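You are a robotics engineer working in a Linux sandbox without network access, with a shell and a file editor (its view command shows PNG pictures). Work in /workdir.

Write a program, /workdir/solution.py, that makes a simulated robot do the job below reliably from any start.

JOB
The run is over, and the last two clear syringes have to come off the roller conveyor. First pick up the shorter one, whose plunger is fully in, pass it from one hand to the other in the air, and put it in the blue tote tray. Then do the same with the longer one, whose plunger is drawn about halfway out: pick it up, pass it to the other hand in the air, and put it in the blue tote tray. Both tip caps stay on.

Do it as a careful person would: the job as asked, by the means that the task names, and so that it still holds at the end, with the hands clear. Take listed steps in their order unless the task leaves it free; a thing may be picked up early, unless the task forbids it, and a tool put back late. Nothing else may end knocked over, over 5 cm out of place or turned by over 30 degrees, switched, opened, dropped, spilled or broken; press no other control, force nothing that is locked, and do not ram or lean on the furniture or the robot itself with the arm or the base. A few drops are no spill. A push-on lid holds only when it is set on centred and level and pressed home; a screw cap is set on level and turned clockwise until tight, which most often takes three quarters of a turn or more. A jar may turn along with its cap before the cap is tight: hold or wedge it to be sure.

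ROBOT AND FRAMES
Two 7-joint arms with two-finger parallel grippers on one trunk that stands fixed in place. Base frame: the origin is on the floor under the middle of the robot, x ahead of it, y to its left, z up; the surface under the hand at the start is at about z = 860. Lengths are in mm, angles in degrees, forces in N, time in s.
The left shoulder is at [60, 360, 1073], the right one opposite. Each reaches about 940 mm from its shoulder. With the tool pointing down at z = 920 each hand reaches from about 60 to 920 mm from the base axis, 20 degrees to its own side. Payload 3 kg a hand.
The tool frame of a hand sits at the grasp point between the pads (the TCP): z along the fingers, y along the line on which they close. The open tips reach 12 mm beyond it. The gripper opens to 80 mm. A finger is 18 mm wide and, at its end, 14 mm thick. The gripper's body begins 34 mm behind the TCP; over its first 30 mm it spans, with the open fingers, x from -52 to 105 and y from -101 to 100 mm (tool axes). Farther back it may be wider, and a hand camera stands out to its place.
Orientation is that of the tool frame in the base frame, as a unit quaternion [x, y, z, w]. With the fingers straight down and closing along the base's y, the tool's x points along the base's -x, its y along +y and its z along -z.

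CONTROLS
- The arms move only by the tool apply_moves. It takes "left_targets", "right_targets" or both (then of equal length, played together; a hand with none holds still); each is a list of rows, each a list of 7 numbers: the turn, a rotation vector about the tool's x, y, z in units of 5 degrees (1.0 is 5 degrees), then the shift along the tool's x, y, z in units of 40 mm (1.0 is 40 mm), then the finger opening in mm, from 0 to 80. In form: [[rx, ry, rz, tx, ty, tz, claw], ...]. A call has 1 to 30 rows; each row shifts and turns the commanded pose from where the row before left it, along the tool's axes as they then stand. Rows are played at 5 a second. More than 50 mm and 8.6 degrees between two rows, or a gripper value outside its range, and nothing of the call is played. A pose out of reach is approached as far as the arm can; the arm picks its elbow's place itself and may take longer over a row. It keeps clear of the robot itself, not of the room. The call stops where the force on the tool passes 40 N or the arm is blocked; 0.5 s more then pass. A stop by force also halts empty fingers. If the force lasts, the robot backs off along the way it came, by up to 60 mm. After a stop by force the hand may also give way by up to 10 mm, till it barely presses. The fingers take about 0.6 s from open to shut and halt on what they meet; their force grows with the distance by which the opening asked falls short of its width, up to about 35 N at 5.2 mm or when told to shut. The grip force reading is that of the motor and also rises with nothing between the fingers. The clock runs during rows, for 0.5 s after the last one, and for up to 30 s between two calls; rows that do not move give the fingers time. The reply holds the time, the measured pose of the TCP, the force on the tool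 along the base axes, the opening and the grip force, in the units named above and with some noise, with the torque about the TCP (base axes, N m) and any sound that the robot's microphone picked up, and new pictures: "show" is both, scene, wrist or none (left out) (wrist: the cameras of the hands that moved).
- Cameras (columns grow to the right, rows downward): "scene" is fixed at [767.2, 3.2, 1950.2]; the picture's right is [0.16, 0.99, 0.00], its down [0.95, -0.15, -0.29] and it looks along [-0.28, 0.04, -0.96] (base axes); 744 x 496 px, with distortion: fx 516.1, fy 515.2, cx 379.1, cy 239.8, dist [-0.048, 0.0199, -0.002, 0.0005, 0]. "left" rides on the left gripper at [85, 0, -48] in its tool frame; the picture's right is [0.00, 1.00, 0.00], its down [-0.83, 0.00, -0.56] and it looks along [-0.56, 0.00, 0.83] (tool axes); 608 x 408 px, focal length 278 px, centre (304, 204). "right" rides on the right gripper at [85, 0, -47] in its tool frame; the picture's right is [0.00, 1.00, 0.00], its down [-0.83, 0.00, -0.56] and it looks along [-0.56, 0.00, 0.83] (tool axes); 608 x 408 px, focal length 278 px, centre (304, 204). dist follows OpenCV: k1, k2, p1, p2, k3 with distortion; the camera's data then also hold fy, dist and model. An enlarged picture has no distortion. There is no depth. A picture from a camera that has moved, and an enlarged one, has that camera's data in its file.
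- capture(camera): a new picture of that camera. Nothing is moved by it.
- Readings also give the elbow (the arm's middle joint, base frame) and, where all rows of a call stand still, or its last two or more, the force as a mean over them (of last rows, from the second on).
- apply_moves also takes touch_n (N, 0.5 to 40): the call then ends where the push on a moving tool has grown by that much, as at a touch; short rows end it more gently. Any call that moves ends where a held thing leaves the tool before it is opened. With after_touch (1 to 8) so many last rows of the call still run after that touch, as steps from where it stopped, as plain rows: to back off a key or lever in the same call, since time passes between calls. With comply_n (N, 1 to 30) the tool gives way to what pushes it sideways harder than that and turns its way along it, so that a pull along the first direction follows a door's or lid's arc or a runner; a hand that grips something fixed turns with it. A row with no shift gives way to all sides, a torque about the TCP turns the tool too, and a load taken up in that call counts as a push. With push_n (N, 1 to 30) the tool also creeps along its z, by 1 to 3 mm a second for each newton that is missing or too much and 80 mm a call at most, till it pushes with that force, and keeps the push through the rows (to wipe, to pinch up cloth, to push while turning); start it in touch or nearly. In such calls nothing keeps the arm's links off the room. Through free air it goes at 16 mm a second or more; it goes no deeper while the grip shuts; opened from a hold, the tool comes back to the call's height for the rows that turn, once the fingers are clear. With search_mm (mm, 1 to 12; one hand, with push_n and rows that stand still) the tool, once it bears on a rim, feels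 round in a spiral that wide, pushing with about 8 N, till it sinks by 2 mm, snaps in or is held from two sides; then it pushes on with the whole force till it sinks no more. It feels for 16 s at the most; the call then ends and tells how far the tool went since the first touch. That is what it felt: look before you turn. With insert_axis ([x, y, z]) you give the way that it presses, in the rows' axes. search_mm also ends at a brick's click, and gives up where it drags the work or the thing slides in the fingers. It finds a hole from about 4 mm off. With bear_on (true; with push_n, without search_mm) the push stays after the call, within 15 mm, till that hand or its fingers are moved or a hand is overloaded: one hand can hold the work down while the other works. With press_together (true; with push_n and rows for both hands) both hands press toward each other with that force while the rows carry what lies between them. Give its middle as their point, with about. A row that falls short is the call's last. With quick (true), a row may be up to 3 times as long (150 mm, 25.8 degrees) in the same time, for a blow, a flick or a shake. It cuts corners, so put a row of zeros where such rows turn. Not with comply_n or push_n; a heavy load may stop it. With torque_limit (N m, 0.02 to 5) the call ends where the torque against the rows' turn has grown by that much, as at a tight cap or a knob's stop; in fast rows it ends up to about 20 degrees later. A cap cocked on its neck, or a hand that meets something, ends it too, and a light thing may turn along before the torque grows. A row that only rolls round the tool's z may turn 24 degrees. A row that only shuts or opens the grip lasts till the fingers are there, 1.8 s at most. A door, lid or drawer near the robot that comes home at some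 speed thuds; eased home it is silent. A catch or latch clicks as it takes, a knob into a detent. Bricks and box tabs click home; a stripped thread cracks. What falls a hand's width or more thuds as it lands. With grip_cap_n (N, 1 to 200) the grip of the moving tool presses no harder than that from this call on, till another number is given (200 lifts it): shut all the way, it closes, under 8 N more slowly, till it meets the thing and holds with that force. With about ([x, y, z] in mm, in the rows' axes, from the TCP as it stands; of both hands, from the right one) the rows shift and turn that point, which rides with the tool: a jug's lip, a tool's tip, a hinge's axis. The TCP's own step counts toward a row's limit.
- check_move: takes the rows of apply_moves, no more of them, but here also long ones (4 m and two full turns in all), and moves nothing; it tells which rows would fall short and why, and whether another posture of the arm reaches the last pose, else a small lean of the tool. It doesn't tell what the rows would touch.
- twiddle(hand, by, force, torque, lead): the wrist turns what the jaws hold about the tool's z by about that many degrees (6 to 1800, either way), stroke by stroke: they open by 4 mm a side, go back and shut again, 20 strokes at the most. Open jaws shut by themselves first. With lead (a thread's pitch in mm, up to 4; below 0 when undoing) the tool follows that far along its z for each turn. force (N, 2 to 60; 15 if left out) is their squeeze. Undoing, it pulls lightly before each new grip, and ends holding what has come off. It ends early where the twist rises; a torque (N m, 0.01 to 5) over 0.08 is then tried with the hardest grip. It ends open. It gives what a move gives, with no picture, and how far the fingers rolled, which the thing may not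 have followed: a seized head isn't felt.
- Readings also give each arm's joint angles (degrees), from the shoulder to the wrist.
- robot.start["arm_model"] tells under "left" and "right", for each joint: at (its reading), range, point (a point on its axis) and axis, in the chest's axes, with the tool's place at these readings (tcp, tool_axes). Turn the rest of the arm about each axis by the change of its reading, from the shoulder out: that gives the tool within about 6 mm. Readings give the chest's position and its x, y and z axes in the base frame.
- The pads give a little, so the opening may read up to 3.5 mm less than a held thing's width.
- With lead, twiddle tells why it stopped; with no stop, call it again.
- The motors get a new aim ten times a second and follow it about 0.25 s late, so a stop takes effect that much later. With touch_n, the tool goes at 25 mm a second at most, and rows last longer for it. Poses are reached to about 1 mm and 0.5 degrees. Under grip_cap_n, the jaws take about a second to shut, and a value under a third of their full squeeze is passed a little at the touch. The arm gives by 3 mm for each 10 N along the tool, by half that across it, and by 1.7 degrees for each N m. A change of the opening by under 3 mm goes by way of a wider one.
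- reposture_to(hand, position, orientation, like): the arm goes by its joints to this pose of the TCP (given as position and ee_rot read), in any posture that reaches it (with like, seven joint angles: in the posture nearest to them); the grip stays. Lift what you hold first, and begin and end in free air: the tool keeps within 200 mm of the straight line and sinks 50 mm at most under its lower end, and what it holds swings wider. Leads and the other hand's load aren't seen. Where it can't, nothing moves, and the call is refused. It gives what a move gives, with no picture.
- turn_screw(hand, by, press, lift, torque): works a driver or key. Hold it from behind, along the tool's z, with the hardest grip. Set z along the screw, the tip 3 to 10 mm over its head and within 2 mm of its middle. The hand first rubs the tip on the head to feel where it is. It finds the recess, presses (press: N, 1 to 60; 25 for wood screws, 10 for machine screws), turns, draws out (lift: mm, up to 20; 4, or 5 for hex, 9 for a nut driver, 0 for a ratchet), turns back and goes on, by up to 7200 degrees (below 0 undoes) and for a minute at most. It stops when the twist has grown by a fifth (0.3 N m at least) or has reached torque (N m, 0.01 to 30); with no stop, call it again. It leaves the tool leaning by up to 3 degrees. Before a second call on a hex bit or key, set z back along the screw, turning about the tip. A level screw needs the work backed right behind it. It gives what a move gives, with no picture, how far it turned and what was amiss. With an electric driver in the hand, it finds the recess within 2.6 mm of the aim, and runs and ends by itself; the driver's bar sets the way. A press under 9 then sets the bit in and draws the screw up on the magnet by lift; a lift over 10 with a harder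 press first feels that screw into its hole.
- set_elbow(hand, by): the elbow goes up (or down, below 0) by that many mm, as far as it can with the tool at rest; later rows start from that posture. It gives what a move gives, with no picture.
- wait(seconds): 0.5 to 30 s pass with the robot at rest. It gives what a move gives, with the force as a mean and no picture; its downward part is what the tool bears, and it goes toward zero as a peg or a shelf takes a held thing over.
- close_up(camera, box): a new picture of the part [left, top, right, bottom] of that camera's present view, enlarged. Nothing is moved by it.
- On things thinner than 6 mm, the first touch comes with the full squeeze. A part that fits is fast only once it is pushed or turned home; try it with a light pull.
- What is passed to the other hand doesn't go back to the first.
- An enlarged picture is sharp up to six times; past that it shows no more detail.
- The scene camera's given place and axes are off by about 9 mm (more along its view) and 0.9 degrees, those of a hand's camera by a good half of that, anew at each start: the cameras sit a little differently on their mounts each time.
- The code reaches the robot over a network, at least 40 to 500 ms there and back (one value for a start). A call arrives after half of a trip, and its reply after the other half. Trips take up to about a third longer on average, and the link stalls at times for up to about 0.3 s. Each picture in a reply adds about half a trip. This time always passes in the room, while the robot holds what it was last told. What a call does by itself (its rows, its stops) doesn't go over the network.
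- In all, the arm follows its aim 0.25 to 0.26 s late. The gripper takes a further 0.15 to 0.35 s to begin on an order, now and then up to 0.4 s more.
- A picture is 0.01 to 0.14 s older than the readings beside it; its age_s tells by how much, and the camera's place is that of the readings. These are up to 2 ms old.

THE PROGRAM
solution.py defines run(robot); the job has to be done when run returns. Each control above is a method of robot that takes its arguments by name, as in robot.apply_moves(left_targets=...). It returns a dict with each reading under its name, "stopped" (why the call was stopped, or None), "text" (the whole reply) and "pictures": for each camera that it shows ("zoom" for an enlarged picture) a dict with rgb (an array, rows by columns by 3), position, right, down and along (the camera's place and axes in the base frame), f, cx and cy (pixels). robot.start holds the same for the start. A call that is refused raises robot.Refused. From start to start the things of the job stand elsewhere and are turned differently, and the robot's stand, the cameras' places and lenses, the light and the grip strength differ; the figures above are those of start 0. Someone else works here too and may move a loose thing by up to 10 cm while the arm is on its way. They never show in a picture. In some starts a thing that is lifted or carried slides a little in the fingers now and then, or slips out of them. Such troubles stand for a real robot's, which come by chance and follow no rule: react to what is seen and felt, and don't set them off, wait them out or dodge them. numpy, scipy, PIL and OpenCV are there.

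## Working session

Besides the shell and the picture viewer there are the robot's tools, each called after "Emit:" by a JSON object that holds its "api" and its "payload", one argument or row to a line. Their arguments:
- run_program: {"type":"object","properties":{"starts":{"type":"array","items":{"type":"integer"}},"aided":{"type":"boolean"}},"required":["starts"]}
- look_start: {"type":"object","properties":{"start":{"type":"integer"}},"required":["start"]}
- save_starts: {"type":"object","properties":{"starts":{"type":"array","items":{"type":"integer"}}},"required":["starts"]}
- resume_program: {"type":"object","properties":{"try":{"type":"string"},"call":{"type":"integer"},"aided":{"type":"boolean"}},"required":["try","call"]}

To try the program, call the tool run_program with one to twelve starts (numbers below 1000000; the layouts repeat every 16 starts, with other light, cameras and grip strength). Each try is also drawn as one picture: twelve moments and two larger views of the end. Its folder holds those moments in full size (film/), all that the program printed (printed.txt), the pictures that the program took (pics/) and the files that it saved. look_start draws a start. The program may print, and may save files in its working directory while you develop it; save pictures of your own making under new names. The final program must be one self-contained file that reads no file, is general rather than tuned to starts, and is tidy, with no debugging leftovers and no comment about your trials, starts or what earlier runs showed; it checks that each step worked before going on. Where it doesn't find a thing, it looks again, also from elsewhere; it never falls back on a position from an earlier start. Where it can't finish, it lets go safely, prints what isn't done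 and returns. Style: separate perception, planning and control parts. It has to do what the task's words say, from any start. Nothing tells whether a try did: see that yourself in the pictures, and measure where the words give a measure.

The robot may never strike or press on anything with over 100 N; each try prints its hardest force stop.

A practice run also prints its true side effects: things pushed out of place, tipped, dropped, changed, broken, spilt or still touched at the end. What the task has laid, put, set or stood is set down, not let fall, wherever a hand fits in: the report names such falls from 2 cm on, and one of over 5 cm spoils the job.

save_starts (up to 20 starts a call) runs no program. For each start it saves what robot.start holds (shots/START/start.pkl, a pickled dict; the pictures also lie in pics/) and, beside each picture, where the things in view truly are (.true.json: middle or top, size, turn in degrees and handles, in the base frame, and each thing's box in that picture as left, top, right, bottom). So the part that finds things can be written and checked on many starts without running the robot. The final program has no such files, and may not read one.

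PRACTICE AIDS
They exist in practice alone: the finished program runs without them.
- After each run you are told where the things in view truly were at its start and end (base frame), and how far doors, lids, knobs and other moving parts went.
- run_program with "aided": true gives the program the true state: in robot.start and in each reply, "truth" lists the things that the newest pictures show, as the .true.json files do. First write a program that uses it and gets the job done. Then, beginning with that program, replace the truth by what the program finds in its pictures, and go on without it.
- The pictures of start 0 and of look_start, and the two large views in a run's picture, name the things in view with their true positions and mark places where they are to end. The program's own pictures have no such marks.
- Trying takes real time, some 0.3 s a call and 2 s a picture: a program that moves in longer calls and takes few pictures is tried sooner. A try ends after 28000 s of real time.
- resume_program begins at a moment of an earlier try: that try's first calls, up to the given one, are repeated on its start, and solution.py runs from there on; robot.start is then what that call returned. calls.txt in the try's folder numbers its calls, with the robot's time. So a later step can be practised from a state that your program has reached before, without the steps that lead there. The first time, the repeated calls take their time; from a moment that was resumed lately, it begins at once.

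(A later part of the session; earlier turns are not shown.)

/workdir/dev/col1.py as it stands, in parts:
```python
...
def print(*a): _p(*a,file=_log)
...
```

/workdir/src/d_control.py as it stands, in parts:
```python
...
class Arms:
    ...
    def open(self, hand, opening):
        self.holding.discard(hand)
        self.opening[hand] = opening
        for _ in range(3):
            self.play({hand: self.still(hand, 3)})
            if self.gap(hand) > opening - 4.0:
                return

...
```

```bash
cd /workdir; cat src/e_job.py; cat dev/ds.py dev/tp.py dev/hook.py dev/t4.py
```

```text
# ---------------------------------------------------------------------------------------------------------------------
# The job
# ---------------------------------------------------------------------------------------------------------------------

KINDS = ('shorter', 'longer')
SEARCH_Z = TABLE_Z + 22.0
LIKELY, SURE = 0.4, 0.55


class Job:
    def __init__(self, robot):
        self.robot = robot
        self.arms = Arms(robot)
        self.correction = {}
        self.tray = None
        self.first_scene = None
        self.sighted = {}       # where each kind of syringe was last seen
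        self.laid = {}          # the syringes that lie in the tray, in the tray's frame
        self.capped = {}        # whether their tip caps were seen
        self.carried = None     # the syringe in hand, in the tool's frame
        self.conveyor = None    # the conveyor's direction, if the carried syringe came out of one of its grooves

    # Looking

    def look(self, hand):
        return hand_view(self.arms.picture(hand), hand, self.correction[hand])

    def scene(self):
        """A picture from the scene camera, with the empty hands out of its way."""
        for hand in HANDS:
            if hand not in self.arms.holding:
                self.arms.park(hand)
        return View(self.robot.capture(camera='scene')['pictures']['scene'])

    def sweep(self, near=None):
        """Pictures from the hands, which together cover all that is in reach."""
        for hand, viewpoint in [] if self.arms.holding else search_poses(near):
            self.arms.park(OTHER[hand])
            self.arms.travel(hand, viewpoint)
            yield self.look(hand)

    def note_syringes(self, view, close=False):
        found = [refit_lying(view, syringe) if close else syringe for syringe in find_syringes(view, SEARCH_Z)]
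        found = [syringe for syringe in distinct(found) if syringe.quality > LIKELY and reaching_hands(syringe)]
        for syringe in reversed(found):
            if syringe.quality >= min(self.sighted.get(syringe.kind, syringe).quality, SURE):
                self.sighted[syringe.kind] = syringe
        return found

    def in_tray(self):
        return [replace(syringe, frame=self.tray.frame.carry(syringe.frame)) for syringe in self.laid.values()]

    def update_tray(self, tray):
        """Take a new sighting of the tray, keeping its two ends apart."""
        if self.tray and tray.frame.axes[:, 0] @ self.tray.frame.axes[:, 0] < 0:
            tray = replace(tray, frame=tray.frame.changed([0, 0, 0, 0, 0, 180]))
        self.tray = tray

    def search_tray(self, views):
        for view in itertools.chain(views, self.sweep()):
            tray = find_tray(view)
            if tray and tray.quality > 0.5:
                return self.update_tray(tray)
        raise Stuck('the blue tray was not found')

    def prepare(self):
        """Calibrate both hand cameras, and get a first idea of where the tray and the syringes are."""
        start = self.robot.start
        for hand in HANDS:
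            self.arms.open(hand, PICK_OPENING)
            self.arms.park(hand)
        readings = [start, self.arms.picture(*HANDS)]
        for hand in HANDS:
            change, quality = calibrate_camera(readings, hand)
            self.correction[hand] = change if quality > 0.3 else np.zeros(6)
        self.first_scene = self.scene()
        left, right = (hand_view(start, hand, self.correction[hand]) for hand in HANDS)
        self.search_tray([left, right, self.first_scene])
        for view in (self.first_scene, View(start['pictures']['scene']), right):
            if sum(syringe.quality > SURE for syringe in self.sighted.values()) < len(KINDS):
                self.note_syringes(view)

    def hints(self, kind, near):
        """Places worth a closer look, from ever more pictures. near is where the syringe was lost, if it was."""
        if kind in self.sighted:
            near = self.sighted[kind].frame.origin
            yield self.sighted.pop(kind)
        scene = self.scene()
        yield from [syringe for syringe in self.note_syringes(scene) if syringe.kind == kind]
        if near is not None:
            yield from find_changes(self.first_scene, scene, np.array([near[0], near[1], SEARCH_Z]))
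        for view in self.sweep(near):
            yield from [syringe for syringe in self.note_syringes(view) if syringe.kind == kind]

    def recognise(self, view, kind, hint):
        """The syringe of this kind in a picture taken above the hint, or None."""
        found = find_strays(view, hint) if hint.stray else self.note_syringes(view, close=True)
        return next((syringe for syringe in found if syringe.kind == kind and syringe.quality > SURE), None)

    def locate(self, kind, hands, near):
        """Find the syringe and hover over it with the first of these hands that reaches it."""
        for hint in self.hints(kind, near):
            for _ in range(3):
                hand = next(iter(reaching_hands(hint, hands)), None)
                if hand is None:
                    break
                self.arms.park(OTHER[hand])
                self.arms.opening[hand] = PICK_OPENING
                self.arms.travel(hand, hover_pose(hand, hint))
                hint = self.recognise(self.look(hand), kind, hint)
                if hint is None:
                    break
                if self.arms.is_at(hand, hover_pose(hand, hint), 40.0):
                    return hand, hint
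        raise Stuck('it was not found within reach')

    # Picking up

    def pick_up(self, hand, syringe, station):
        """Take hold of the barrel and lift it, setting it down again for a deeper grip where that is needed."""
        arms = self.arms
        self.grasp(hand, syringe, station)
        rest = arms.tool(hand)
        self.conveyor = rest.axes[:, 1] if is_shallow(self.carried.frame) else None
        if self.conveyor is not None:
            arms.glide(hand, shifted(rest, UP * 13.0), 4.0)
            rest = roller_top(rest, self.conveyor, self.tray)
        for _ in range(3):
            if is_shallow(self.carried.frame):
                self.deepen_grip(hand, rest)
            if not arms.close(hand, FULL_GRIP):
                raise Setback('the fingers did not keep hold of the barrel')
            arms.rise(hand, CARRY_Z, 10.0)
            self.measure_grip(hand, self.look(hand))
            if not is_shallow(self.carried.frame):
                break

    def grasp(self, hand, syringe, station):
        """Take a last close look, go down till the fingertips touch, and close them lightly on the barrel."""
        arms = self.arms
        above = shifted(grasp_pose(hand, syringe, station), UP * 36.0)
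        arms.move(hand, shifted(above, UP * 35.0), 20.0)
        if arms.feel_down(hand, above, 5.0, 4.0):
            raise Setback('something was in the way of the hand')
        closer = refit_lying(self.look(hand), syringe)
        if closer.quality < LIKELY or flat_distance(closer.point(station), syringe.point(station)) > 12.0:
            raise Setback('it was no longer where it had been seen')
        goal = grasp_pose(hand, closer, station)
        arms.move(hand, shifted(goal, UP * 28.0), 8.0, tolerance=1.8)
        arms.feel_down(hand, shifted(goal, UP * (GRIP_DEPTH - 1.0)))
        if arms.tool(hand).origin[2] - goal.origin[2] > 17.0 or not arms.close(hand, LIGHT_GRIP):
            raise Setback('the fingers did not get hold of the barrel')
        self.carried = Syringe(upright(arms.tool(hand).relative(closer.frame)), syringe.drawn, closer.quality)

    def deepen_grip(self, hand, rest):
        """In a groove the fingertips only reach the barrel's middle: rest it on a roller and slide down over it."""
        arms = self.arms
        arms.glide(hand, shifted(rest, UP * 13.0), 6.0)
        arms.close(hand, LIGHT_GRIP)
        arms.feel_down(hand, shifted(rest, UP * -6.0), 2.0, 20.0)
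        held = self.carried.frame
        self.carried = replace(self.carried, frame=Frame(np.array([held.origin[0], 0.0, 2.0]), held.axes))

    def measure_grip(self, hand, view):
        self.carried = replace(self.carried, frame=refit_held(view, self.arms.tool(hand), self.carried.frame))

    # Passing

    def carry_to_tray(self, hand):
        for waypoint in carry_route(self.arms.tool(hand), self.tray, self.conveyor):
            self.arms.move(hand, waypoint, 25.0, tolerance=40.0)
        self.conveyor = None
        self.arms.raise_elbow(hand)
        self.measure_grip(hand, self.look(hand))

    def pass_over(self, giver):
        """Both hands turn level and face each other; the giver opens only once the other hand has the barrel."""
        arms, taker = self.arms, OTHER[giver]
        arms.move(giver, offer_pose(giver, self.tray), 15.0, tolerance=15.0)
        take = take_pose(arms.tool(giver), self.carried.frame)
        arms.opening[taker] = PASS_OPENING
        arms.move(taker, shifted(take, take.axes[:, 2] * -130.0), tolerance=15.0)
        arms.move(taker, shifted(take, take.axes[:, 2] * -40.0), 25.0, tolerance=3.0)
        take = take_pose(arms.tool(giver), self.carried.frame)
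        arms.move(taker, take, 8.0, tolerance=2.0)
        if not arms.close(taker, FULL_GRIP):
            raise Setback(f'the {taker} hand did not get hold of it')
        held = arms.tool(taker).relative(arms.tool(giver).carry(self.carried.frame))
        self.carried = replace(self.carried, frame=upright(held))
        arms.open(giver, PASS_OPENING)

    # Laying down

    def survey_tray(self, hand):
        """Look into the tray from above, and bring its place and that of the syringes in it up to date."""
        for _ in range(4):
            self.arms.move(hand, tray_look_pose(hand, self.tray, self.in_tray()), 25.0, tolerance=60.0)
            view = self.look(hand)
            tray = find_tray(view)
            if tray is None:
                self.search_tray([self.scene()])
                continue
            moved = flat_distance(tray.frame.origin, self.tray.frame.origin)
            self.update_tray(tray)
            if tray.quality > 0.5 and moved < 50.0:
                return view
        raise Stuck('the blue tray could not be seen clearly')

    def find_in_tray(self, view, expected):
        """The syringe in the tray's frame, or None if the picture does not show it in the tray."""
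        found = [refit_lying(view, expected)]
        if found[0].quality < SURE:
            found = find_syringes(view, TRAY_FLOOR_Z + 11.0, 5)
        for syringe in found:
            if syringe.kind == expected.kind and syringe.quality > LIKELY and self.tray.room(syringe.spine()) > -3.0:
                return replace(syringe, frame=self.tray.frame.relative(syringe.frame))
        return None

    def lay_down(self, hand):
        """Set the carried syringe down in the tray, and give its place there."""
        arms = self.arms
        for attempt in range(4):
            view = self.survey_tray(hand)
            self.measure_grip(hand, view)
            for syringe in self.in_tray():
                self.laid[syringe.kind] = self.find_in_tray(view, syringe) or self.laid[syringe.kind]
            slot = slot_pose(hand, self.tray, self.carried, self.in_tray())
            arms.move(hand, at_height(slot, TRAY_RIM_Z + 42.0), 20.0, tolerance=3.0)
            if (attempt > 1 or tray_is_at(self.look(hand), self.tray)) and self.touch_down(hand, slot):
                place = arms.tool(hand).carry(self.carried.frame)
                self.let_go(hand)
                return replace(self.carried, frame=place)
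            arms.rise(hand, CARRY_Z)
        raise Stuck('no free place on the floor of the tray was reached')

    def touch_down(self, hand, slot):
        """Lower the syringe till it rests, and tell whether that is at the height of the slot."""
        arms = self.arms
        touched = (arms.feel_down(hand, shifted(slot, UP * 16.0), 3.0, 2.5)
                   or arms.feel_down(hand, shifted(slot, UP * -10.0)))
        if touched and 7.0 < arms.tool(hand).origin[2] - slot.origin[2] < 26.0:
            arms.close(hand, LIGHT_GRIP)
            arms.feel_down(hand, shifted(slot, UP * -3.0), 1.0, 4.0)
        return touched and arms.tool(hand).origin[2] - slot.origin[2] < 14.0

    def let_go(self, hand):
        self.arms.open(hand, LAY_OPENING)
        self.arms.rise(hand, CARRY_Z, 12.0)

    # The whole

    def clear_hands(self):
        """Open each empty hand, and take it away from the other hand and from the table."""
        arms = self.arms
        empty = [hand for hand in HANDS if hand not in arms.holding]
        level = [hand for hand in empty if not points_down(arms.tool(hand))]
        for hand in empty:
            if arms.opening[hand] < LAY_OPENING:
                arms.open(hand, PASS_OPENING if hand in level else PICK_OPENING)
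            if hand in level:
                arms.draw_back(hand)
            arms.rise(hand, CARRY_Z)
        for hand in level:
            arms.park(hand)

    def confirm(self, hand, expected):
        """Check from above that the syringe lies in the tray, together with those that were laid there before."""
        view = self.survey_tray(hand)
        for syringe in [*self.in_tray(), expected]:
            lying = self.find_in_tray(view, syringe)
            if lying:
                self.laid[syringe.kind] = lying
                self.capped[syringe.kind] = cap_is_on(view, replace(lying, frame=self.tray.frame.carry(lying.frame)))
        if expected.kind not in self.laid:
            raise Setback('it was not seen in the tray')

    def transfer(self, kind):
        """Pick up one syringe, pass it to the other hand, and lay it in the tray."""
        arms, near, passed = self.arms, None, False
        hands = ('right', 'left')
        hand = hands[0]
        for attempt in range(8):
            try:
                self.clear_hands()
                if not arms.holding:
                    hand, syringe = self.locate(kind, hands, near)
                    stations = free_stations(hand, syringe, self.tray, self.in_tray())
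                    if passed and self.tray.room(syringe.spine()) > 0.0 and (not stations or attempt > 3):
                        print(f'The {kind} syringe fell into the tray, and could not be set down there by hand.')
                        return self.confirm(hand, syringe)
                    if not stations:
                        raise Stuck('there is no room for the fingers beside it')
                    self.pick_up(hand, syringe, stations[attempt // 2 % len(stations)])
                if self.conveyor is not None or not passed:
                    self.carry_to_tray(hand)
                if not passed:
                    self.pass_over(hand)
                    passed, hand = True, OTHER[hand]
                    hands = (hand,)
                    self.clear_hands()
                return self.confirm(hand, self.lay_down(hand))
            except Setback as setback:
                print(f'The {kind} syringe: {setback}; trying again.')
                near = arms.tool(hand).origin
                self.sighted.pop(kind, None)
        raise Stuck('too many tries failed')

    def finish(self):
        """Set down whatever is still held, and take both hands away."""
        arms = self.arms
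        for hand in sorted(arms.holding):
            arms.park(OTHER[hand])
            slot = slot_pose(hand, self.tray, self.carried, self.in_tray())
            arms.glide(hand, at_height(slot, LOOK_Z), 25.0)
            arms.glide(hand, at_height(arms.tool(hand), CARRY_Z), 20.0)
            self.touch_down(hand, at_height(arms.tool(hand), slot.origin[2]))
            self.let_go(hand)
        self.clear_hands()
        for hand in HANDS:
            arms.park(hand)


def run(robot):
    job = Job(robot)
    try:
        job.prepare()
        for kind in KINDS:
            job.transfer(kind)
    except (Stuck, Setback, robot.Refused) as trouble:
        print(f'Stopped: {trouble}.')
    try:
        job.finish()
    except (Setback, robot.Refused) as trouble:
        print(f'The hands could not be taken away: {trouble}.')
    for kind in KINDS:
        if kind not in job.laid:
            print(f'Not done: the {kind} syringe has not been passed over and put in the tray.')
        else:
            cap = 'with its cap on' if job.capped[kind] else 'but its cap was not seen'
            print(f'The {kind} syringe is in the tray, {cap}.')
# hand pictures of hooked runs, with their readings
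exec(open('/workdir/dev/tp.py').read())
import re,os
def cals(d):
    log=open(d+'/log.txt').read()
    return dict(zip(HANDS,[np.array([float(x) for x in m.split()]) for m in re.findall(r'calibrate_camera \[\[([^]]*)\]',log)]))
def shots(d,after_drop=False):
    log=open(d+'/log.txt').read(); cal=cals(d)
    m=re.search(r'DROP.*\n(\d+)',log); n0=int(m[1]) if m and after_drop else 0
    files=[f for f in sorted(glob.glob(d+'/pics/*.png')) if not os.path.basename(f).startswith('000')]
    js={g:json.load(open(g.replace('.png','.json'))) for g in files}; used=set()
    for f in sorted(glob.glob(d+'/r*.pkl')):
        n=int(f[-7:-4]); r=pickle.load(open(f,'rb'))
        if 'left_position' not in r: continue
        for h in HANDS:
            T=tool_frame(r,h)
            for g in files:
                j=js[g]
                if g.endswith(h+'.png') and g not in used and abs(j.get('time_s',r['clock'])-r['clock'])<0.3 and np.linalg.norm(T.to_local(j['position'])-[85,0,-47])<6:
                    used.add(g); r2=dict(r,pictures={h:pic(g)})
                    if n>n0: yield n,g,hand_view(r2,h,cal[h]),r2,h
                    break
import pickle,json,time,glob,sys
exec(open('/workdir/src/a_head.py').read()+open('/workdir/src/b_perception.py').read())
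np.set_printoptions(precision=1,suppress=True,linewidth=170)
from PIL import Image
def pic(path):
    d=json.load(open(path.replace('.png','.json'))); d['rgb']=np.array(Image.open(path).convert('RGB')); return d
def truth(s):
    T=[]
    for f in ('scene','left','right'): T+=json.load(open(f'/workdir/shots/{s%16}/pics/000_{f}.true.json'))['things']
    tr=[t for t in T if t['name']=='blue tote tray'][0]
    sy=sorted({tuple(t['centre']) for t in T if t['name']=='syringe'},key=lambda c:-c[0])
    return tr,[np.array(c) for c in sy],(-90 if s%16==6 else -45)
def draw(view,rgb,sy,k=2):
    im=cv2.resize(np.ascontiguousarray(rgb),None,fx=k,fy=k,interpolation=cv2.INTER_CUBIC)
    for s in sy:
        if isinstance(s,Tray):
            P=s.frame.to_parent(np.array([[1,1,0],[1,-1,0],[-1,-1,0],[-1,1,0]])*[*TRAY_HALF,0]); 
            cv2.polylines(im,[np.round((view.project(P)+.5)*k).astype(np.int32)],True,(0,255,0),1); continue
        f=Frame(s.frame.origin,facing(view,s.frame.origin,s.frame.axes))
        for p in view.project(f.to_parent(SYRINGE_EDGES[:,:3])): cv2.circle(im,tuple(np.round((p+.5)*k-.5).astype(int)),1,(255,0,0),-1)
        p=view.project(s.point(STOPPER_IN+s.drawn)); cv2.putText(im,'%.2f %d'%(s.quality,s.drawn),tuple(np.round(p*k+[14,0]).astype(int)),0,.5,(255,255,0),1)
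    return im


# dev logging
import time as _t, pickle as _pk
np.set_printoptions(precision=1,suppress=True,linewidth=200)
_log=open('log.txt','w',buffering=1)
def L(*a): print(*a,file=_log)
_n=[0]
class _R:
    def __init__(s,r): s._r=r; s.start=r.start; s.Refused=r.Refused
    def __getattr__(s,k):
        f=getattr(s._r,k)
        def g(**kw):
            _n[0]+=1
            try: r=f(**kw)
            except Exception as e: L(_n[0],k,'REFUSED',e); raise
            hs=[h for h in HANDS if h+'_targets' in kw or kw.get('hand')==h]
            o={a:b for a,b in kw.items() if not a.endswith('targets') and a not in('position','orientation','like')}
            for h in hs:
                L(f"{_n[0]} {k[:5]} {h[0]} n{len(kw.get(h+'_targets',[]))} t{r['clock']} p{np.array(r[h+'_position'])} g{r[h+'_finger_gap']} F{np.array(r[h+'_contact_force'])} J{np.round(r[h+'_joint angles']).astype(int)} E{np.round(r[h+'_elbow']).astype(int)}",o or '',('STOP '+r['stopped']) if r['stopped'] else '', 'HEARD' if 'heard' in r['text'] else '')
            if r.get('pictures') and hs and r.get('truth'):
                T=tool_frame(r,hs[-1])
                for t in r['truth']:
                    if t['name']=='syringe':
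                        q=T.to_local(t['centre']); L('   truth',*(('in',q) if np.linalg.norm(q)<60 else ('at',t['centre'])),t['yaw'],t['tilt'])
                    if t['name']=='blue tote tray': L('   truth tray',t['centre'],t['yaw'])
            if not hs: L(_n[0],k,o)
            if r.get('pictures'): _pk.dump({a:b for a,b in r.items() if a!='pictures'},open(f'r{_n[0]:03d}.pkl','wb'))
            return r
        return g
def _d(x):
    if isinstance(x,Syringe): return f'<{x.frame.origin} yaw{heading(x.frame.axes[:,0]):.0f} p{np.degrees(np.arcsin(x.frame.axes[2,0])):.0f} d{x.drawn:.0f} q{x.quality:.2f}>'
    if isinstance(x,Tray): return f'<T{x.frame.origin} yaw{heading(x.frame.axes[:,0]):.0f} q{x.quality:.2f}>'
    if isinstance(x,Frame): return f'<F{x.origin} ax{x.axes[:,0]*57.3}>'
    if isinstance(x,(list,tuple)): return '['+' '.join(map(_d,x))+']'
    if isinstance(x,float): return f'{x:.2f}'
    return str(x)
def _w(name):
    f=globals()[name]
    def g(*a,**k):
        r=f(*a,**k); L('   =',name,_d(r)); return r
    globals()[name]=g
for _k in ('calibrate_camera','find_syringes','refit_lying','find_strays','find_changes','free_stations','cap_is_on','refit_held','find_tray','tray_is_at','slot_pose'): _w(_k)
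def _m(name):
    f=getattr(Job,name)
    def g(s,*a,**k):
        L('##',name,*[_d(x) for x in a])
        try: return f(s,*a,**k)
        except (Setback,Stuck) as e: L('!!',name,e); raise
    setattr(Job,name,g)
for _k in ('transfer','locate','pick_up','pass_over','lay_down','finish'): _m(_k)
_run=run
def run(robot): _run(_R(robot))
exec(open('/workdir/dev/tp.py').read())
cal=pickle.load(open('dev/cal.pkl','rb'))
ims=[]
for s in range(16):
    d=pickle.load(open(f'shots/{s}/start.pkl','rb')); tr,sy,yaw=truth(s)
    for h in ('scene','right'):
        v=View(d['pictures'][h]) if h=='scene' else hand_view(d,h,cal[s,h])
        t=time.time(); F=find_syringes(v,885.) if h!='left' else []; t1=time.time()-t; T=find_tray(v); t2=time.time()-t-t1
        out=f'{s} {h[0]} '
        for f in F:
            k=int(np.argmin([flat_distance(f.frame.origin,c) for c in sy])); e=f.frame.origin-sy[k]
            da=(heading(f.frame.axes[:,0])-yaw+180)%360-180
            out+= (f'[{"SL"[k]} {e[0]:.0f},{e[1]:.0f},{e[2]:.0f} a{da:.0f} d{f.drawn:.0f} q{f.quality:.2f}]' if np.linalg.norm(e[:2])<70 else f'[FALSE q{f.quality:.2f}]')
        if 0: e=T.frame.origin[:2]-tr['centre'][:2]; out+=f' T {e[0]:.0f},{e[1]:.0f} a{(heading(T.frame.axes[:,0])-tr["yaw"])%180-90:.0f} q{T.quality:.2f}'
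        print(out, '%.1f %.1f'%(t1,t2) if s==0 else '')
        cv2.imwrite(f'/tmp/f_{s}_{h}.png',draw(v,d['pictures'][h]['rgb'],F+([T] if T else []),1)[...,::-1])
```

```bash
cd /workdir; ls runs/028_start198/pics | head -60; cat > dev/t20.py <<'E'
exec(open('/workdir/dev/tp.py').read())
# survey of colour casts
rows=[]
ims=[]
for s in list(range(300,360))+[198]:
    for h in ('scene','left','right'):
        p=f'shots/{s}/pics/000_{h}.png' if s!=198 else f'runs/028_start198/pics/000_{h}.png'
        rgb=np.array(Image.open(p).convert('RGB')).astype(np.float32)
        sm=cv2.GaussianBlur(rgb,(0,0),1.5).reshape(-1,3)
        lum=sm.mean(1)
        ok=(sm.max(1)<245)&(lum>np.percentile(lum,50))
        lg=np.log(sm[ok]+5); ch=lg-lg.mean(1,keepdims=True)
        rows.append((s,h,np.median(ch,axis=0),np.median(lum),np.percentile(lum,95),(sm.max(1)>=250).mean()))
for h in ('scene','left','right'):
    R=[r for r in rows if r[1]==h]
    C=np.array([r[2] for r in R])
    print(h,'mean',C.mean(0).round(3).tolist(),'sd',C.std(0).round(3).tolist(),'ptp pct',np.percentile(np.ptp(C,axis=1),[10,50,90,100]).round(3).tolist(),'198:',R[-1][2].round(3).tolist())
    print('  lum',np.percentile([r[3] for r in R],[0,10,50,90,100]),'p95',np.percentile([r[4] for r in R],[0,10,50,90,100]),'sat',np.percentile([r[5] for r in R],[0,10,50,90,100]).round(3).tolist())
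    print('  worst',[(r[0],round(float(np.ptp(r[2])),2)) for r in sorted(R,key=lambda r:-np.ptp(r[2]))[:8]])
E
python dev/t20.py
```

```text
000_left.json
000_left.png
000_right.json
000_right.png
000_scene.json
000_scene.png
006_left.json
006_left.png
006_right.json
006_right.png
007_scene.json
007_scene.png
011_right.json
011_right.png
015_scene.json
015_scene.png
019_right.json
019_right.png
023_right.json
023_right.png
036_right.json
036_right.png
041_right.json
041_right.png
055_left.json
055_left.png
057_left.json
057_left.png
065_left.json
065_left.png
070_right.json
070_right.png
074_scene.json
074_scene.png
078_right.json
078_right.png
083_right.json
083_right.png
088_right.json
088_right.png
093_right.json
093_right.png
095_right.json
095_right.png
101_right.json
101_right.png
105_right.json
105_right.png
110_right.json
110_right.png
115_right.json
115_right.png
118_right.json
118_right.png
121_right.json
121_right.png
123_right.json
123_right.png
127_left.json
127_left.png
scene mean [-0.03999999910593033, -0.019999999552965164, 0.05900000035762787] sd [0.026000000536441803, 0.00800000037997961, 0.027000000700354576] ptp pct [0.055, 0.101, 0.168, 0.219] 198: [-0.04399999976158142, -0.02800000086426735, 0.07100000232458115]
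  lum [ 96.1 108.  123.1 139.  156.2] p95 [195.9 211.1 230.5 246.8 254.6] sat [0.0, 0.0, 0.015, 0.068, 0.158]
  worst [(311, 0.22), (320, 0.2), (309, 0.19), (317, 0.18), (323, 0.18), (338, 0.18), (329, 0.17), (342, 0.16)]
left mean [-0.05000000074505806, -0.020999999716877937, 0.07100000232458115] sd [0.041999999433755875, 0.009999999776482582, 0.03700000047683716] ptp pct [0.057, 0.122, 0.193, 0.561] 198: [-0.06599999964237213, -0.02500000037252903, 0.09200000017881393]
  lum [103.6 111.8 126.8 143.6 153.7] p95 [178.2 189.9 205.2 231.1 252.5] sat [0.0, 0.0, 0.011, 0.041, 0.078]
  worst [(348, 0.56), (346, 0.23), (353, 0.23), (330, 0.21), (319, 0.2), (321, 0.2), (331, 0.19), (311, 0.19)]
right mean [-0.03700000047683716, -0.02199999988079071, 0.0560000017285347] sd [0.04699999839067459, 0.010999999940395355, 0.0430000014603138] ptp pct [0.043, 0.097, 0.187, 0.466] 198: [0.16300000250339508, -0.0689999982714653, -0.10300000011920929]
  lum [ 88.8 102.3 115.3 132.1 155.6] p95 [180.3 206.8 227.3 247.8 254.6] sat [0.0, 0.0, 0.026, 0.079, 0.135]
  worst [(332, 0.47), (198, 0.27), (338, 0.2), (346, 0.19), (311, 0.19), (344, 0.19), (358, 0.19), (320, 0.16)]
```

```bash
cd /workdir; python - <<'E'
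from PIL import Image
import numpy as np
fs=['runs/028_start198/pics/000_right.png','runs/028_start198/pics/011_right.png','runs/028_start198/pics/019_right.png','runs/028_start198/pics/078_right.png','shots/332/pics/000_right.png','shots/348/pics/000_left.png']
ims=[np.array(Image.open(f).convert('RGB')) for f in fs]
Image.fromarray(np.vstack([np.hstack(ims[0:2]),np.hstack(ims[2:4]),np.hstack(ims[4:6])])).save('/tmp/m.png')
E
sed 's/ J\[.*E\[[^]]*\]//' runs/028_start198/log.txt | cut -c1-170 | grep -v '^[0-9]* apply' | head -70
```

```text
2 repos l n0 t4.1 p[ 469.5  520.5 1189.8] g33.7 F[-0.1 -0.4 -0.6] {'hand': 'left'}  
4 repos r n0 t7.5 p[ 470.3 -520.  1190.1] g34.1 F[ 0.5 -0.4  0.7] {'hand': 'right'}  
   truth at [321.0, -668.0, 890.0] 0.0 90
   truth tray [443.0, -262.0, 883.0] -119.0
   truth at [163.0, -669.0, 890.0] -180.0 90
   = calibrate_camera [[-2.3 -2.2  2.6  0.   0.  -0.3] 0.69]
   = calibrate_camera [[ 5.5  2.  11.6  0.   0.  -0.6] 0.68]
6 capture {'camera': 'scene'}
   = find_tray <T[ 444.  -251.4  905. ] yaw151 q0.50>
   = find_tray <T[ 431.8 -267.1  905. ] yaw150 q0.64>
   = find_syringes [<[ 163.2 -687.3  880. ] yaw-89 p0 d33 q0.63> <[ 322.7 -684.8  874. ] yaw-89 p0 d0 q0.53>]
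   = find_syringes [<[ 163.7 -687.1  881. ] yaw-89 p0 d33 q0.64> <[ 323.7 -684.1  875.5] yaw-89 p0 d0 q0.63>]
## transfer shorter
## locate shorter [right left] None
7 repos r n0 t30.4 p[ 323.3 -671.3 1080. ] g34.1 F[-1.  -0.3 -0.5] {'hand': 'right'}  
   truth at [321.0, -668.0, 890.0] 0.0 90
   truth tray [443.0, -262.0, 883.0] -119.0
   truth at [163.0, -669.0, 890.0] -180.0 90
   = find_syringes []
11 repos r n0 t41.5 p[ 469.9 -520.  1190.1] g34.1 F[ 0.2 -0.3  0.9] {'hand': 'right'}  
12 capture {'camera': 'scene'}
   = find_syringes [<[ 163.4 -687.1  880.5] yaw-89 p0 d33 q0.63> <[ 323.2 -684.4  875.5] yaw-89 p0 d0 q0.58>]
13 repos r n0 t51.7 p[ 322.6 -671.6 1080.4] g34.1 F[ 0.3  0.7 -1.1] {'hand': 'right'}  
   truth at [321.0, -668.0, 890.0] 0.0 90
   truth tray [443.0, -262.0, 883.0] -119.0
   truth at [163.0, -669.0, 890.0] -180.0 90
   = find_syringes [<[ 320.3 -668.4  886.8] yaw-90 p0 d1 q0.66>]
   = refit_lying <[ 320.3 -668.3  886.9] yaw-90 p-1 d0 q0.66>
   = free_stations [22.00 -12.00 40.00 -28.00]
## pick_up right <[ 320.3 -668.3  886.9] yaw-90 p-1 d0 q0.66> 22.00
   truth in [21.1  0.4 32.8] 0.0 90
   truth tray [443.0, -262.0, 883.0] -119.0
   truth at [163.0, -669.0, 890.0] -180.0 90
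   = refit_lying <[ 320.5 -668.   889.9] yaw-90 p-2 d0 q0.60>
   truth in [23.   0.1 -0.9] -1.0 90
   truth tray [443.0, -262.0, 883.0] -119.0
   truth at [163.0, -669.0, 890.0] -180.0 90
   = refit_held <F[22.8 -0.6  0.4] ax[-57.2  -0.7   3.5]>
31 repos r n0 t91.1 p[ 430.5 -198.9  984.3] g16.7 F[0.3 0.3 0.2] {'hand': 'right'}  
   truth in [23.5 -0.2  2.1] 92.0 94
   truth tray [443.0, -262.0, 883.0] -119.0
   truth at [163.0, -669.0, 890.0] -180.0 90
   = refit_held <F[22.7 -0.1  3.5] ax[-57.3  -0.8   1. ]>
## pass_over right
40 repos r n0 t112.0 p[ 469.5 -520.3 1190.1] g44.9 F[ 0.5  1.1 -0.3] {'hand': 'right'}  
## lay_down left
   truth in [-10.3  -0.3  -0.3] -122.0 85
   truth tray [443.0, -262.0, 883.0] -119.0
   truth at [163.0, -669.0, 890.0] -180.0 90
   = find_tray <T[ 442.2 -259.9  905. ] yaw151 q0.70>
   = refit_held <F[-11.2   0.   -1. ] ax[-57.3   0.7   0. ]>
   = slot_pose <F[ 426.7 -283.3  876. ] ax[-50.1  27.9   0. ]>
   truth in [-10.4   0.1   0. ] -122.0 85
   truth tray [443.0, -262.0, 883.0] -119.0
   truth at [163.0, -669.0, 890.0] -180.0 90
   = tray_is_at True
   truth at [435.0, -289.0, 875.0] -118.0 93
   truth tray [443.0, -262.0, 883.0] -119.0
   truth at [163.0, -669.0, 890.0] -180.0 90
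   = find_tray <T[ 442.4 -260.1  905. ] yaw151 q0.77>
   = refit_lying <[ 434.4 -284.8  880.3] yaw-28 p-1 d0 q0.89>
   = cap_is_on True
## transfer longer
## locate longer [right left] None
51 repos l n0 t139.5 p[ 470.1  520.4 1189.9] g27.8 F[ 0.1 -1.1  0. ] {'hand': 'left'}  
52 repos r n0 t141.9 p[ 162.8 -673.8 1079.9] g44.9 F[-1.   0.3 -0.1] {'hand': 'right'}  
   truth at [435.0, -289.0, 875.0] -118.0 93
   truth tray [443.0, -262.0, 883.0] -119.0
   truth at [163.0, -669.0, 890.0] -180.0 90
   = find_syringes []
```

View /tmp/m.png

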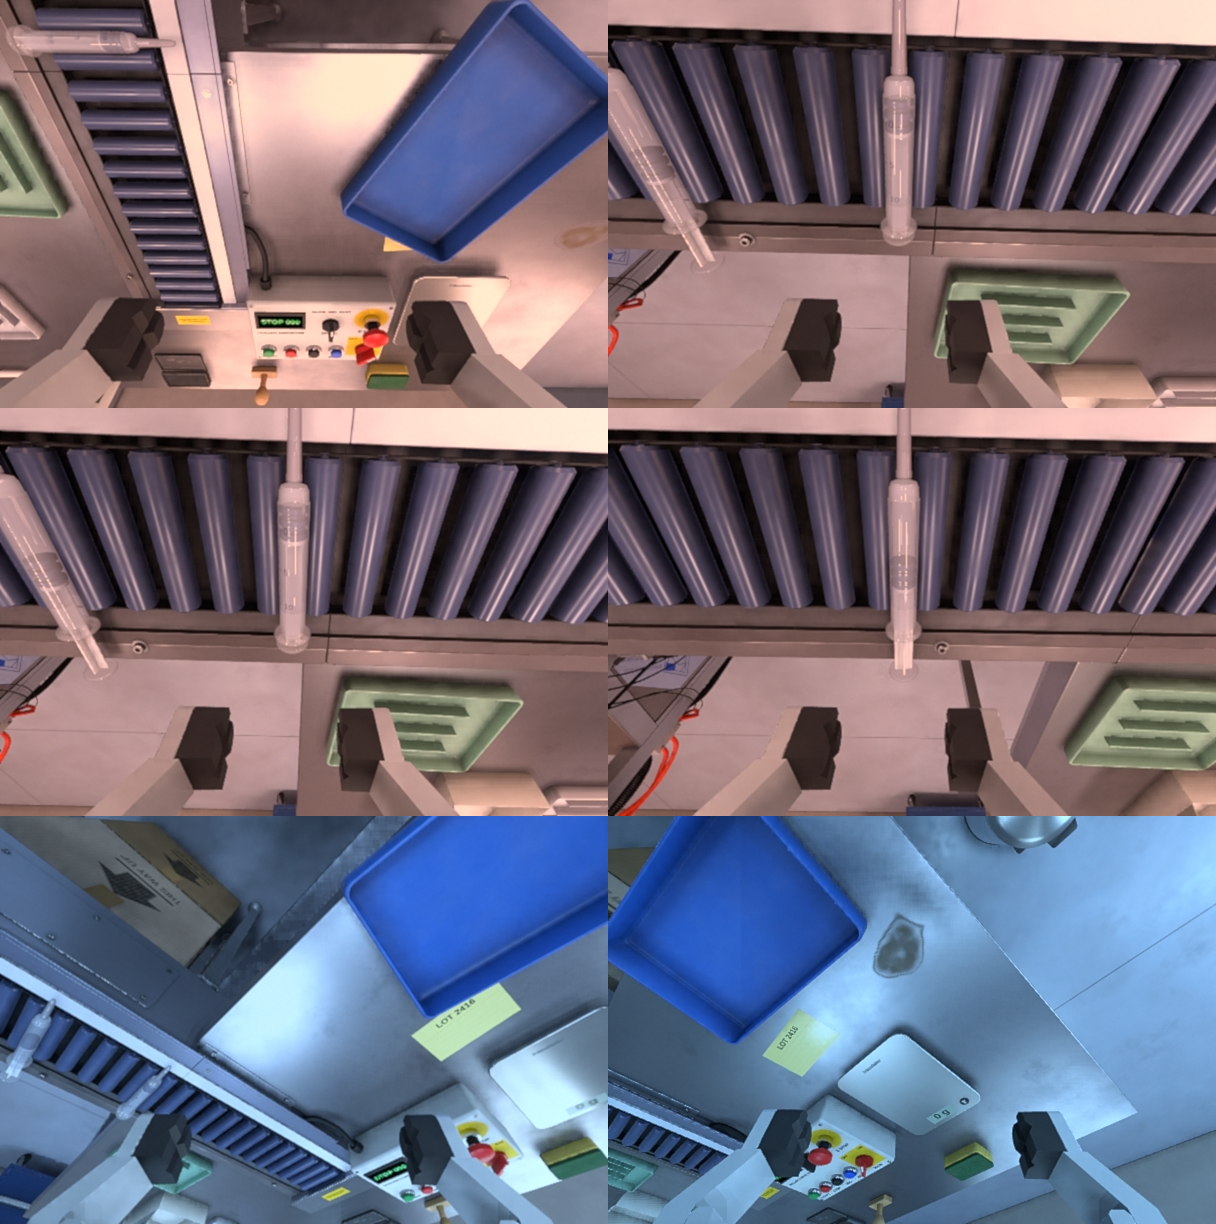

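```bash
cd /workdir; cat > dev/t21.py <<'E'
exec(open('/workdir/dev/tp.py').read())
import os
rows=[]
S=sorted(int(x) for x in os.listdir('shots') if x.isdigit())
for s in S:
    for h in ('scene','left','right'):
        p=f'shots/{s}/pics/000_{h}.png'
        rgb=np.array(Image.open(p).convert('RGB')).astype(np.float32)
        g=rgb.mean(2)
        lap=cv2.filter2D(g,-1,np.array([[1,-2,1],[-2,4,-2],[1,-2,1]],np.float32))/6
        noise=np.median(np.abs(lap))*1.48
        a=cv2.GaussianBlur(g,(0,0),0.7); b=cv2.GaussianBlur(g,(0,0),2.5)
        ga=np.hypot(*np.gradient(a)); gb=np.hypot(*np.gradient(b))
        sharp=np.percentile(ga,99)/np.percentile(gb,99)
        rows.append((s,h,noise,sharp,np.median(g),(rgb.min(2)>=245).mean()))
print(len(S))
for h in ('scene','left','right'):
    R=[r for r in rows if r[1]==h]
    for k,n in ((2,'noise'),(3,'sharp'),(4,'lum'),(5,'clip')):
        o=sorted(R,key=lambda r:r[k])
        print(h,n,'median %.2f'%o[len(o)//2][k],'low',[(r[0],round(float(r[k]),2)) for r in o[:4]],'high',[(r[0],round(float(r[k]),2)) for r in o[-4:]])
E
python dev/t21.py
```

```text
76
scene noise median 0.82 low [(317, 0.74), (357, 0.74), (301, 0.74), (320, 0.74)] high [(343, 1.07), (359, 1.07), (9, 1.07), (325, 1.07)]
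scene sharp median 2.27 low [(13, 2.05), (342, 2.07), (317, 2.07), (336, 2.07)] high [(5, 2.47), (359, 2.47), (328, 2.47), (341, 2.49)]
scene lum median 123.67 low [(328, 96.0), (349, 98.0), (317, 99.67), (327, 103.0)] high [(323, 156.33), (353, 156.67), (9, 161.0), (0, 161.67)]
scene clip median 0.02 low [(317, 0.0), (322, 0.0), (328, 0.0), (342, 0.0)] high [(346, 0.08), (0, 0.1), (9, 0.12), (323, 0.12)]
left noise median 0.74 low [(324, 0.66), (1, 0.66), (11, 0.66), (326, 0.66)] high [(359, 0.99), (328, 1.07), (343, 1.15), (349, 1.15)]
left sharp median 2.19 low [(309, 1.73), (324, 1.77), (318, 1.77), (15, 1.83)] high [(328, 2.6), (5, 2.6), (330, 2.62), (349, 2.64)]
left lum median 125.67 low [(4, 101.67), (1, 102.67), (330, 103.67), (325, 106.67)] high [(345, 148.67), (304, 149.33), (309, 153.67), (0, 158.0)]
left clip median 0.00 low [(1, 0.0), (4, 0.0), (8, 0.0), (9, 0.0)] high [(343, 0.05), (323, 0.05), (349, 0.05), (345, 0.07)]
right noise median 0.82 low [(6, 0.66), (358, 0.66), (320, 0.66), (337, 0.74)] high [(312, 1.23), (316, 1.23), (307, 1.23), (354, 1.23)]
right sharp median 2.19 low [(320, 1.8), (6, 1.82), (3, 1.85), (11, 1.89)] high [(318, 2.56), (316, 2.58), (307, 2.6), (301, 2.64)]
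right lum median 117.00 low [(340, 88.67), (342, 97.67), (317, 98.0), (359, 99.0)] high [(309, 134.33), (348, 148.0), (316, 155.33), (322, 155.67)]
right clip median 0.02 low [(3, 0.0), (305, 0.0), (306, 0.0), (311, 0.0)] high [(324, 0.06), (348, 0.09), (322, 0.1), (316, 0.12)]
```

```bash
cd /workdir; cat > dev/t22.py <<'E'
exec(open('/workdir/dev/tp.py').read())
import os
def est(rgb,pc=80):
    sm=cv2.GaussianBlur(rgb,(0,0),0.6)[::2,::2].reshape(-1,3)
    sm=sm[sm.max(1)<245]
    lo=sm.min(1)
    sm=sm[lo>=np.percentile(lo,pc)]
    g=np.median(sm/sm.mean(1,keepdims=True),axis=0)
    return g
np.set_printoptions(precision=2)
for pc in (60,80,90):
  worst=[]
  for d in sorted(glob.glob('runs/02[4-8]*')):
    for h in ('scene','left','right'):
        fs=sorted(glob.glob(f'{d}/pics/*_{h}.png'))
        if len(fs)<3: continue
        G=np.array([est(np.array(Image.open(f).convert('RGB')).astype(np.float32),pc) for f in fs])
        e=np.ptp(G-np.median(G,0),axis=1)
        worst+= [(x,f,g,np.median(G,0)) for x,f,g in zip(e,fs,G)]
  worst.sort(key=lambda w:-w[0])
  print(pc,len(worst),np.percentile([w[0] for w in worst],[50,90,99,100]))
  for w in worst[:5]: print('  %.2f'%w[0],*w[1:])
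E
python dev/t22.py
```

```text
60 380 [0.01 0.03 0.06 0.09]
  0.09 runs/025_start125/pics/047_left.png [0.94 0.95 1.11] [0.97 0.97 1.06]
  0.07 runs/025_start127/pics/000_right.png [0.98 0.97 1.04] [0.95 0.96 1.08]
  0.07 runs/027_start140/pics/049_left.png [0.93 0.97 1.1 ] [0.96 0.98 1.06]
  0.07 runs/028_start155/pics/052_left.png [0.85 0.97 1.18] [0.87 0.99 1.14]
  0.06 runs/025_start127/pics/047_left.png [0.96 0.95 1.08] [0.99 0.96 1.05]
80 380 [0.01 0.04 0.07 0.09]
  0.09 runs/025_start127/pics/000_right.png [0.99 0.98 1.04] [0.95 0.96 1.09]
  0.08 runs/027_start140/pics/049_left.png [0.94 0.98 1.09] [0.97 0.99 1.03]
  0.07 runs/028_start182/pics/006_right.png [0.92 0.99 1.09] [0.89 0.98 1.13]
  0.07 runs/028_start155/pics/035_right.png [0.97 0.98 1.04] [0.94 0.97 1.08]
  0.07 runs/025_start128/pics/049_left.png [0.94 0.95 1.11] [0.96 0.97 1.07]
90 380 [0.01 0.05 0.09 0.11]
  0.11 runs/025_start128/pics/085_right.png [1. 1. 1.] [0.95 0.97 1.07]
  0.11 runs/025_start128/pics/049_left.png [0.93 0.96 1.11] [0.98 0.97 1.05]
  0.10 runs/027_start132/pics/100_left.png [0.93 0.96 1.11] [0.97 0.98 1.05]
  0.09 runs/028_start155/pics/086_right.png [1.   0.98 1.02] [0.95 0.98 1.07]
  0.09 runs/028_start155/pics/035_right.png [1.   0.98 1.02] [0.95 0.98 1.07]
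```

Emit:
{"api": "save_starts", "payload": {
  "starts": [500,501,502,503,504,505,506,507,508,509,510,511,512,513,514,515,516,517,518,519]
}}

```text
shots/500: start.pkl, pics/000_scene.true.json, pics/000_right.true.json, pics/000_left.true.json
shots/501: start.pkl, pics/000_scene.true.json, pics/000_right.true.json, pics/000_left.true.json
shots/502: start.pkl, pics/000_scene.true.json, pics/000_right.true.json, pics/000_left.true.json
shots/503: start.pkl, pics/000_scene.true.json, pics/000_right.true.json, pics/000_left.true.json
shots/504: start.pkl, pics/000_scene.true.json, pics/000_right.true.json, pics/000_left.true.json
shots/505: start.pkl, pics/000_scene.true.json, pics/000_right.true.json, pics/000_left.true.json
shots/506: start.pkl, pics/000_scene.true.json, pics/000_right.true.json, pics/000_left.true.json
shots/507: start.pkl, pics/000_scene.true.json, pics/000_right.true.json, pics/000_left.true.json
shots/508: start.pkl, pics/000_scene.true.json, pics/000_right.true.json, pics/000_left.true.json
shots/509: start.pkl, pics/000_scene.true.json, pics/000_right.true.json, pics/000_left.true.json
shots/510: start.pkl, pics/000_scene.true.json, pics/000_right.true.json, pics/000_left.true.json
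shots/511: start.pkl, pics/000_scene.true.json, pics/000_right.true.json, pics/000_left.true.json
shots/512: start.pkl, pics/000_scene.true.json, pics/000_right.true.json, pics/000_left.true.json
shots/513: start.pkl, pics/000_scene.true.json, pics/000_right.true.json, pics/000_left.true.json
shots/514: start.pkl, pics/000_scene.true.json, pics/000_right.true.json, pics/000_left.true.json
shots/515: start.pkl, pics/000_scene.true.json, pics/000_right.true.json, pics/000_left.true.json
shots/516: start.pkl, pics/000_scene.true.json, pics/000_right.true.json, pics/000_left.true.json
shots/517: start.pkl, pics/000_scene.true.json, pics/000_right.true.json, pics/000_left.true.json
shots/518: start.pkl, pics/000_scene.true.json, pics/000_right.true.json, pics/000_left.true.json
shots/519: start.pkl, pics/000_scene.true.json, pics/000_right.true.json, pics/000_left.true.json
```

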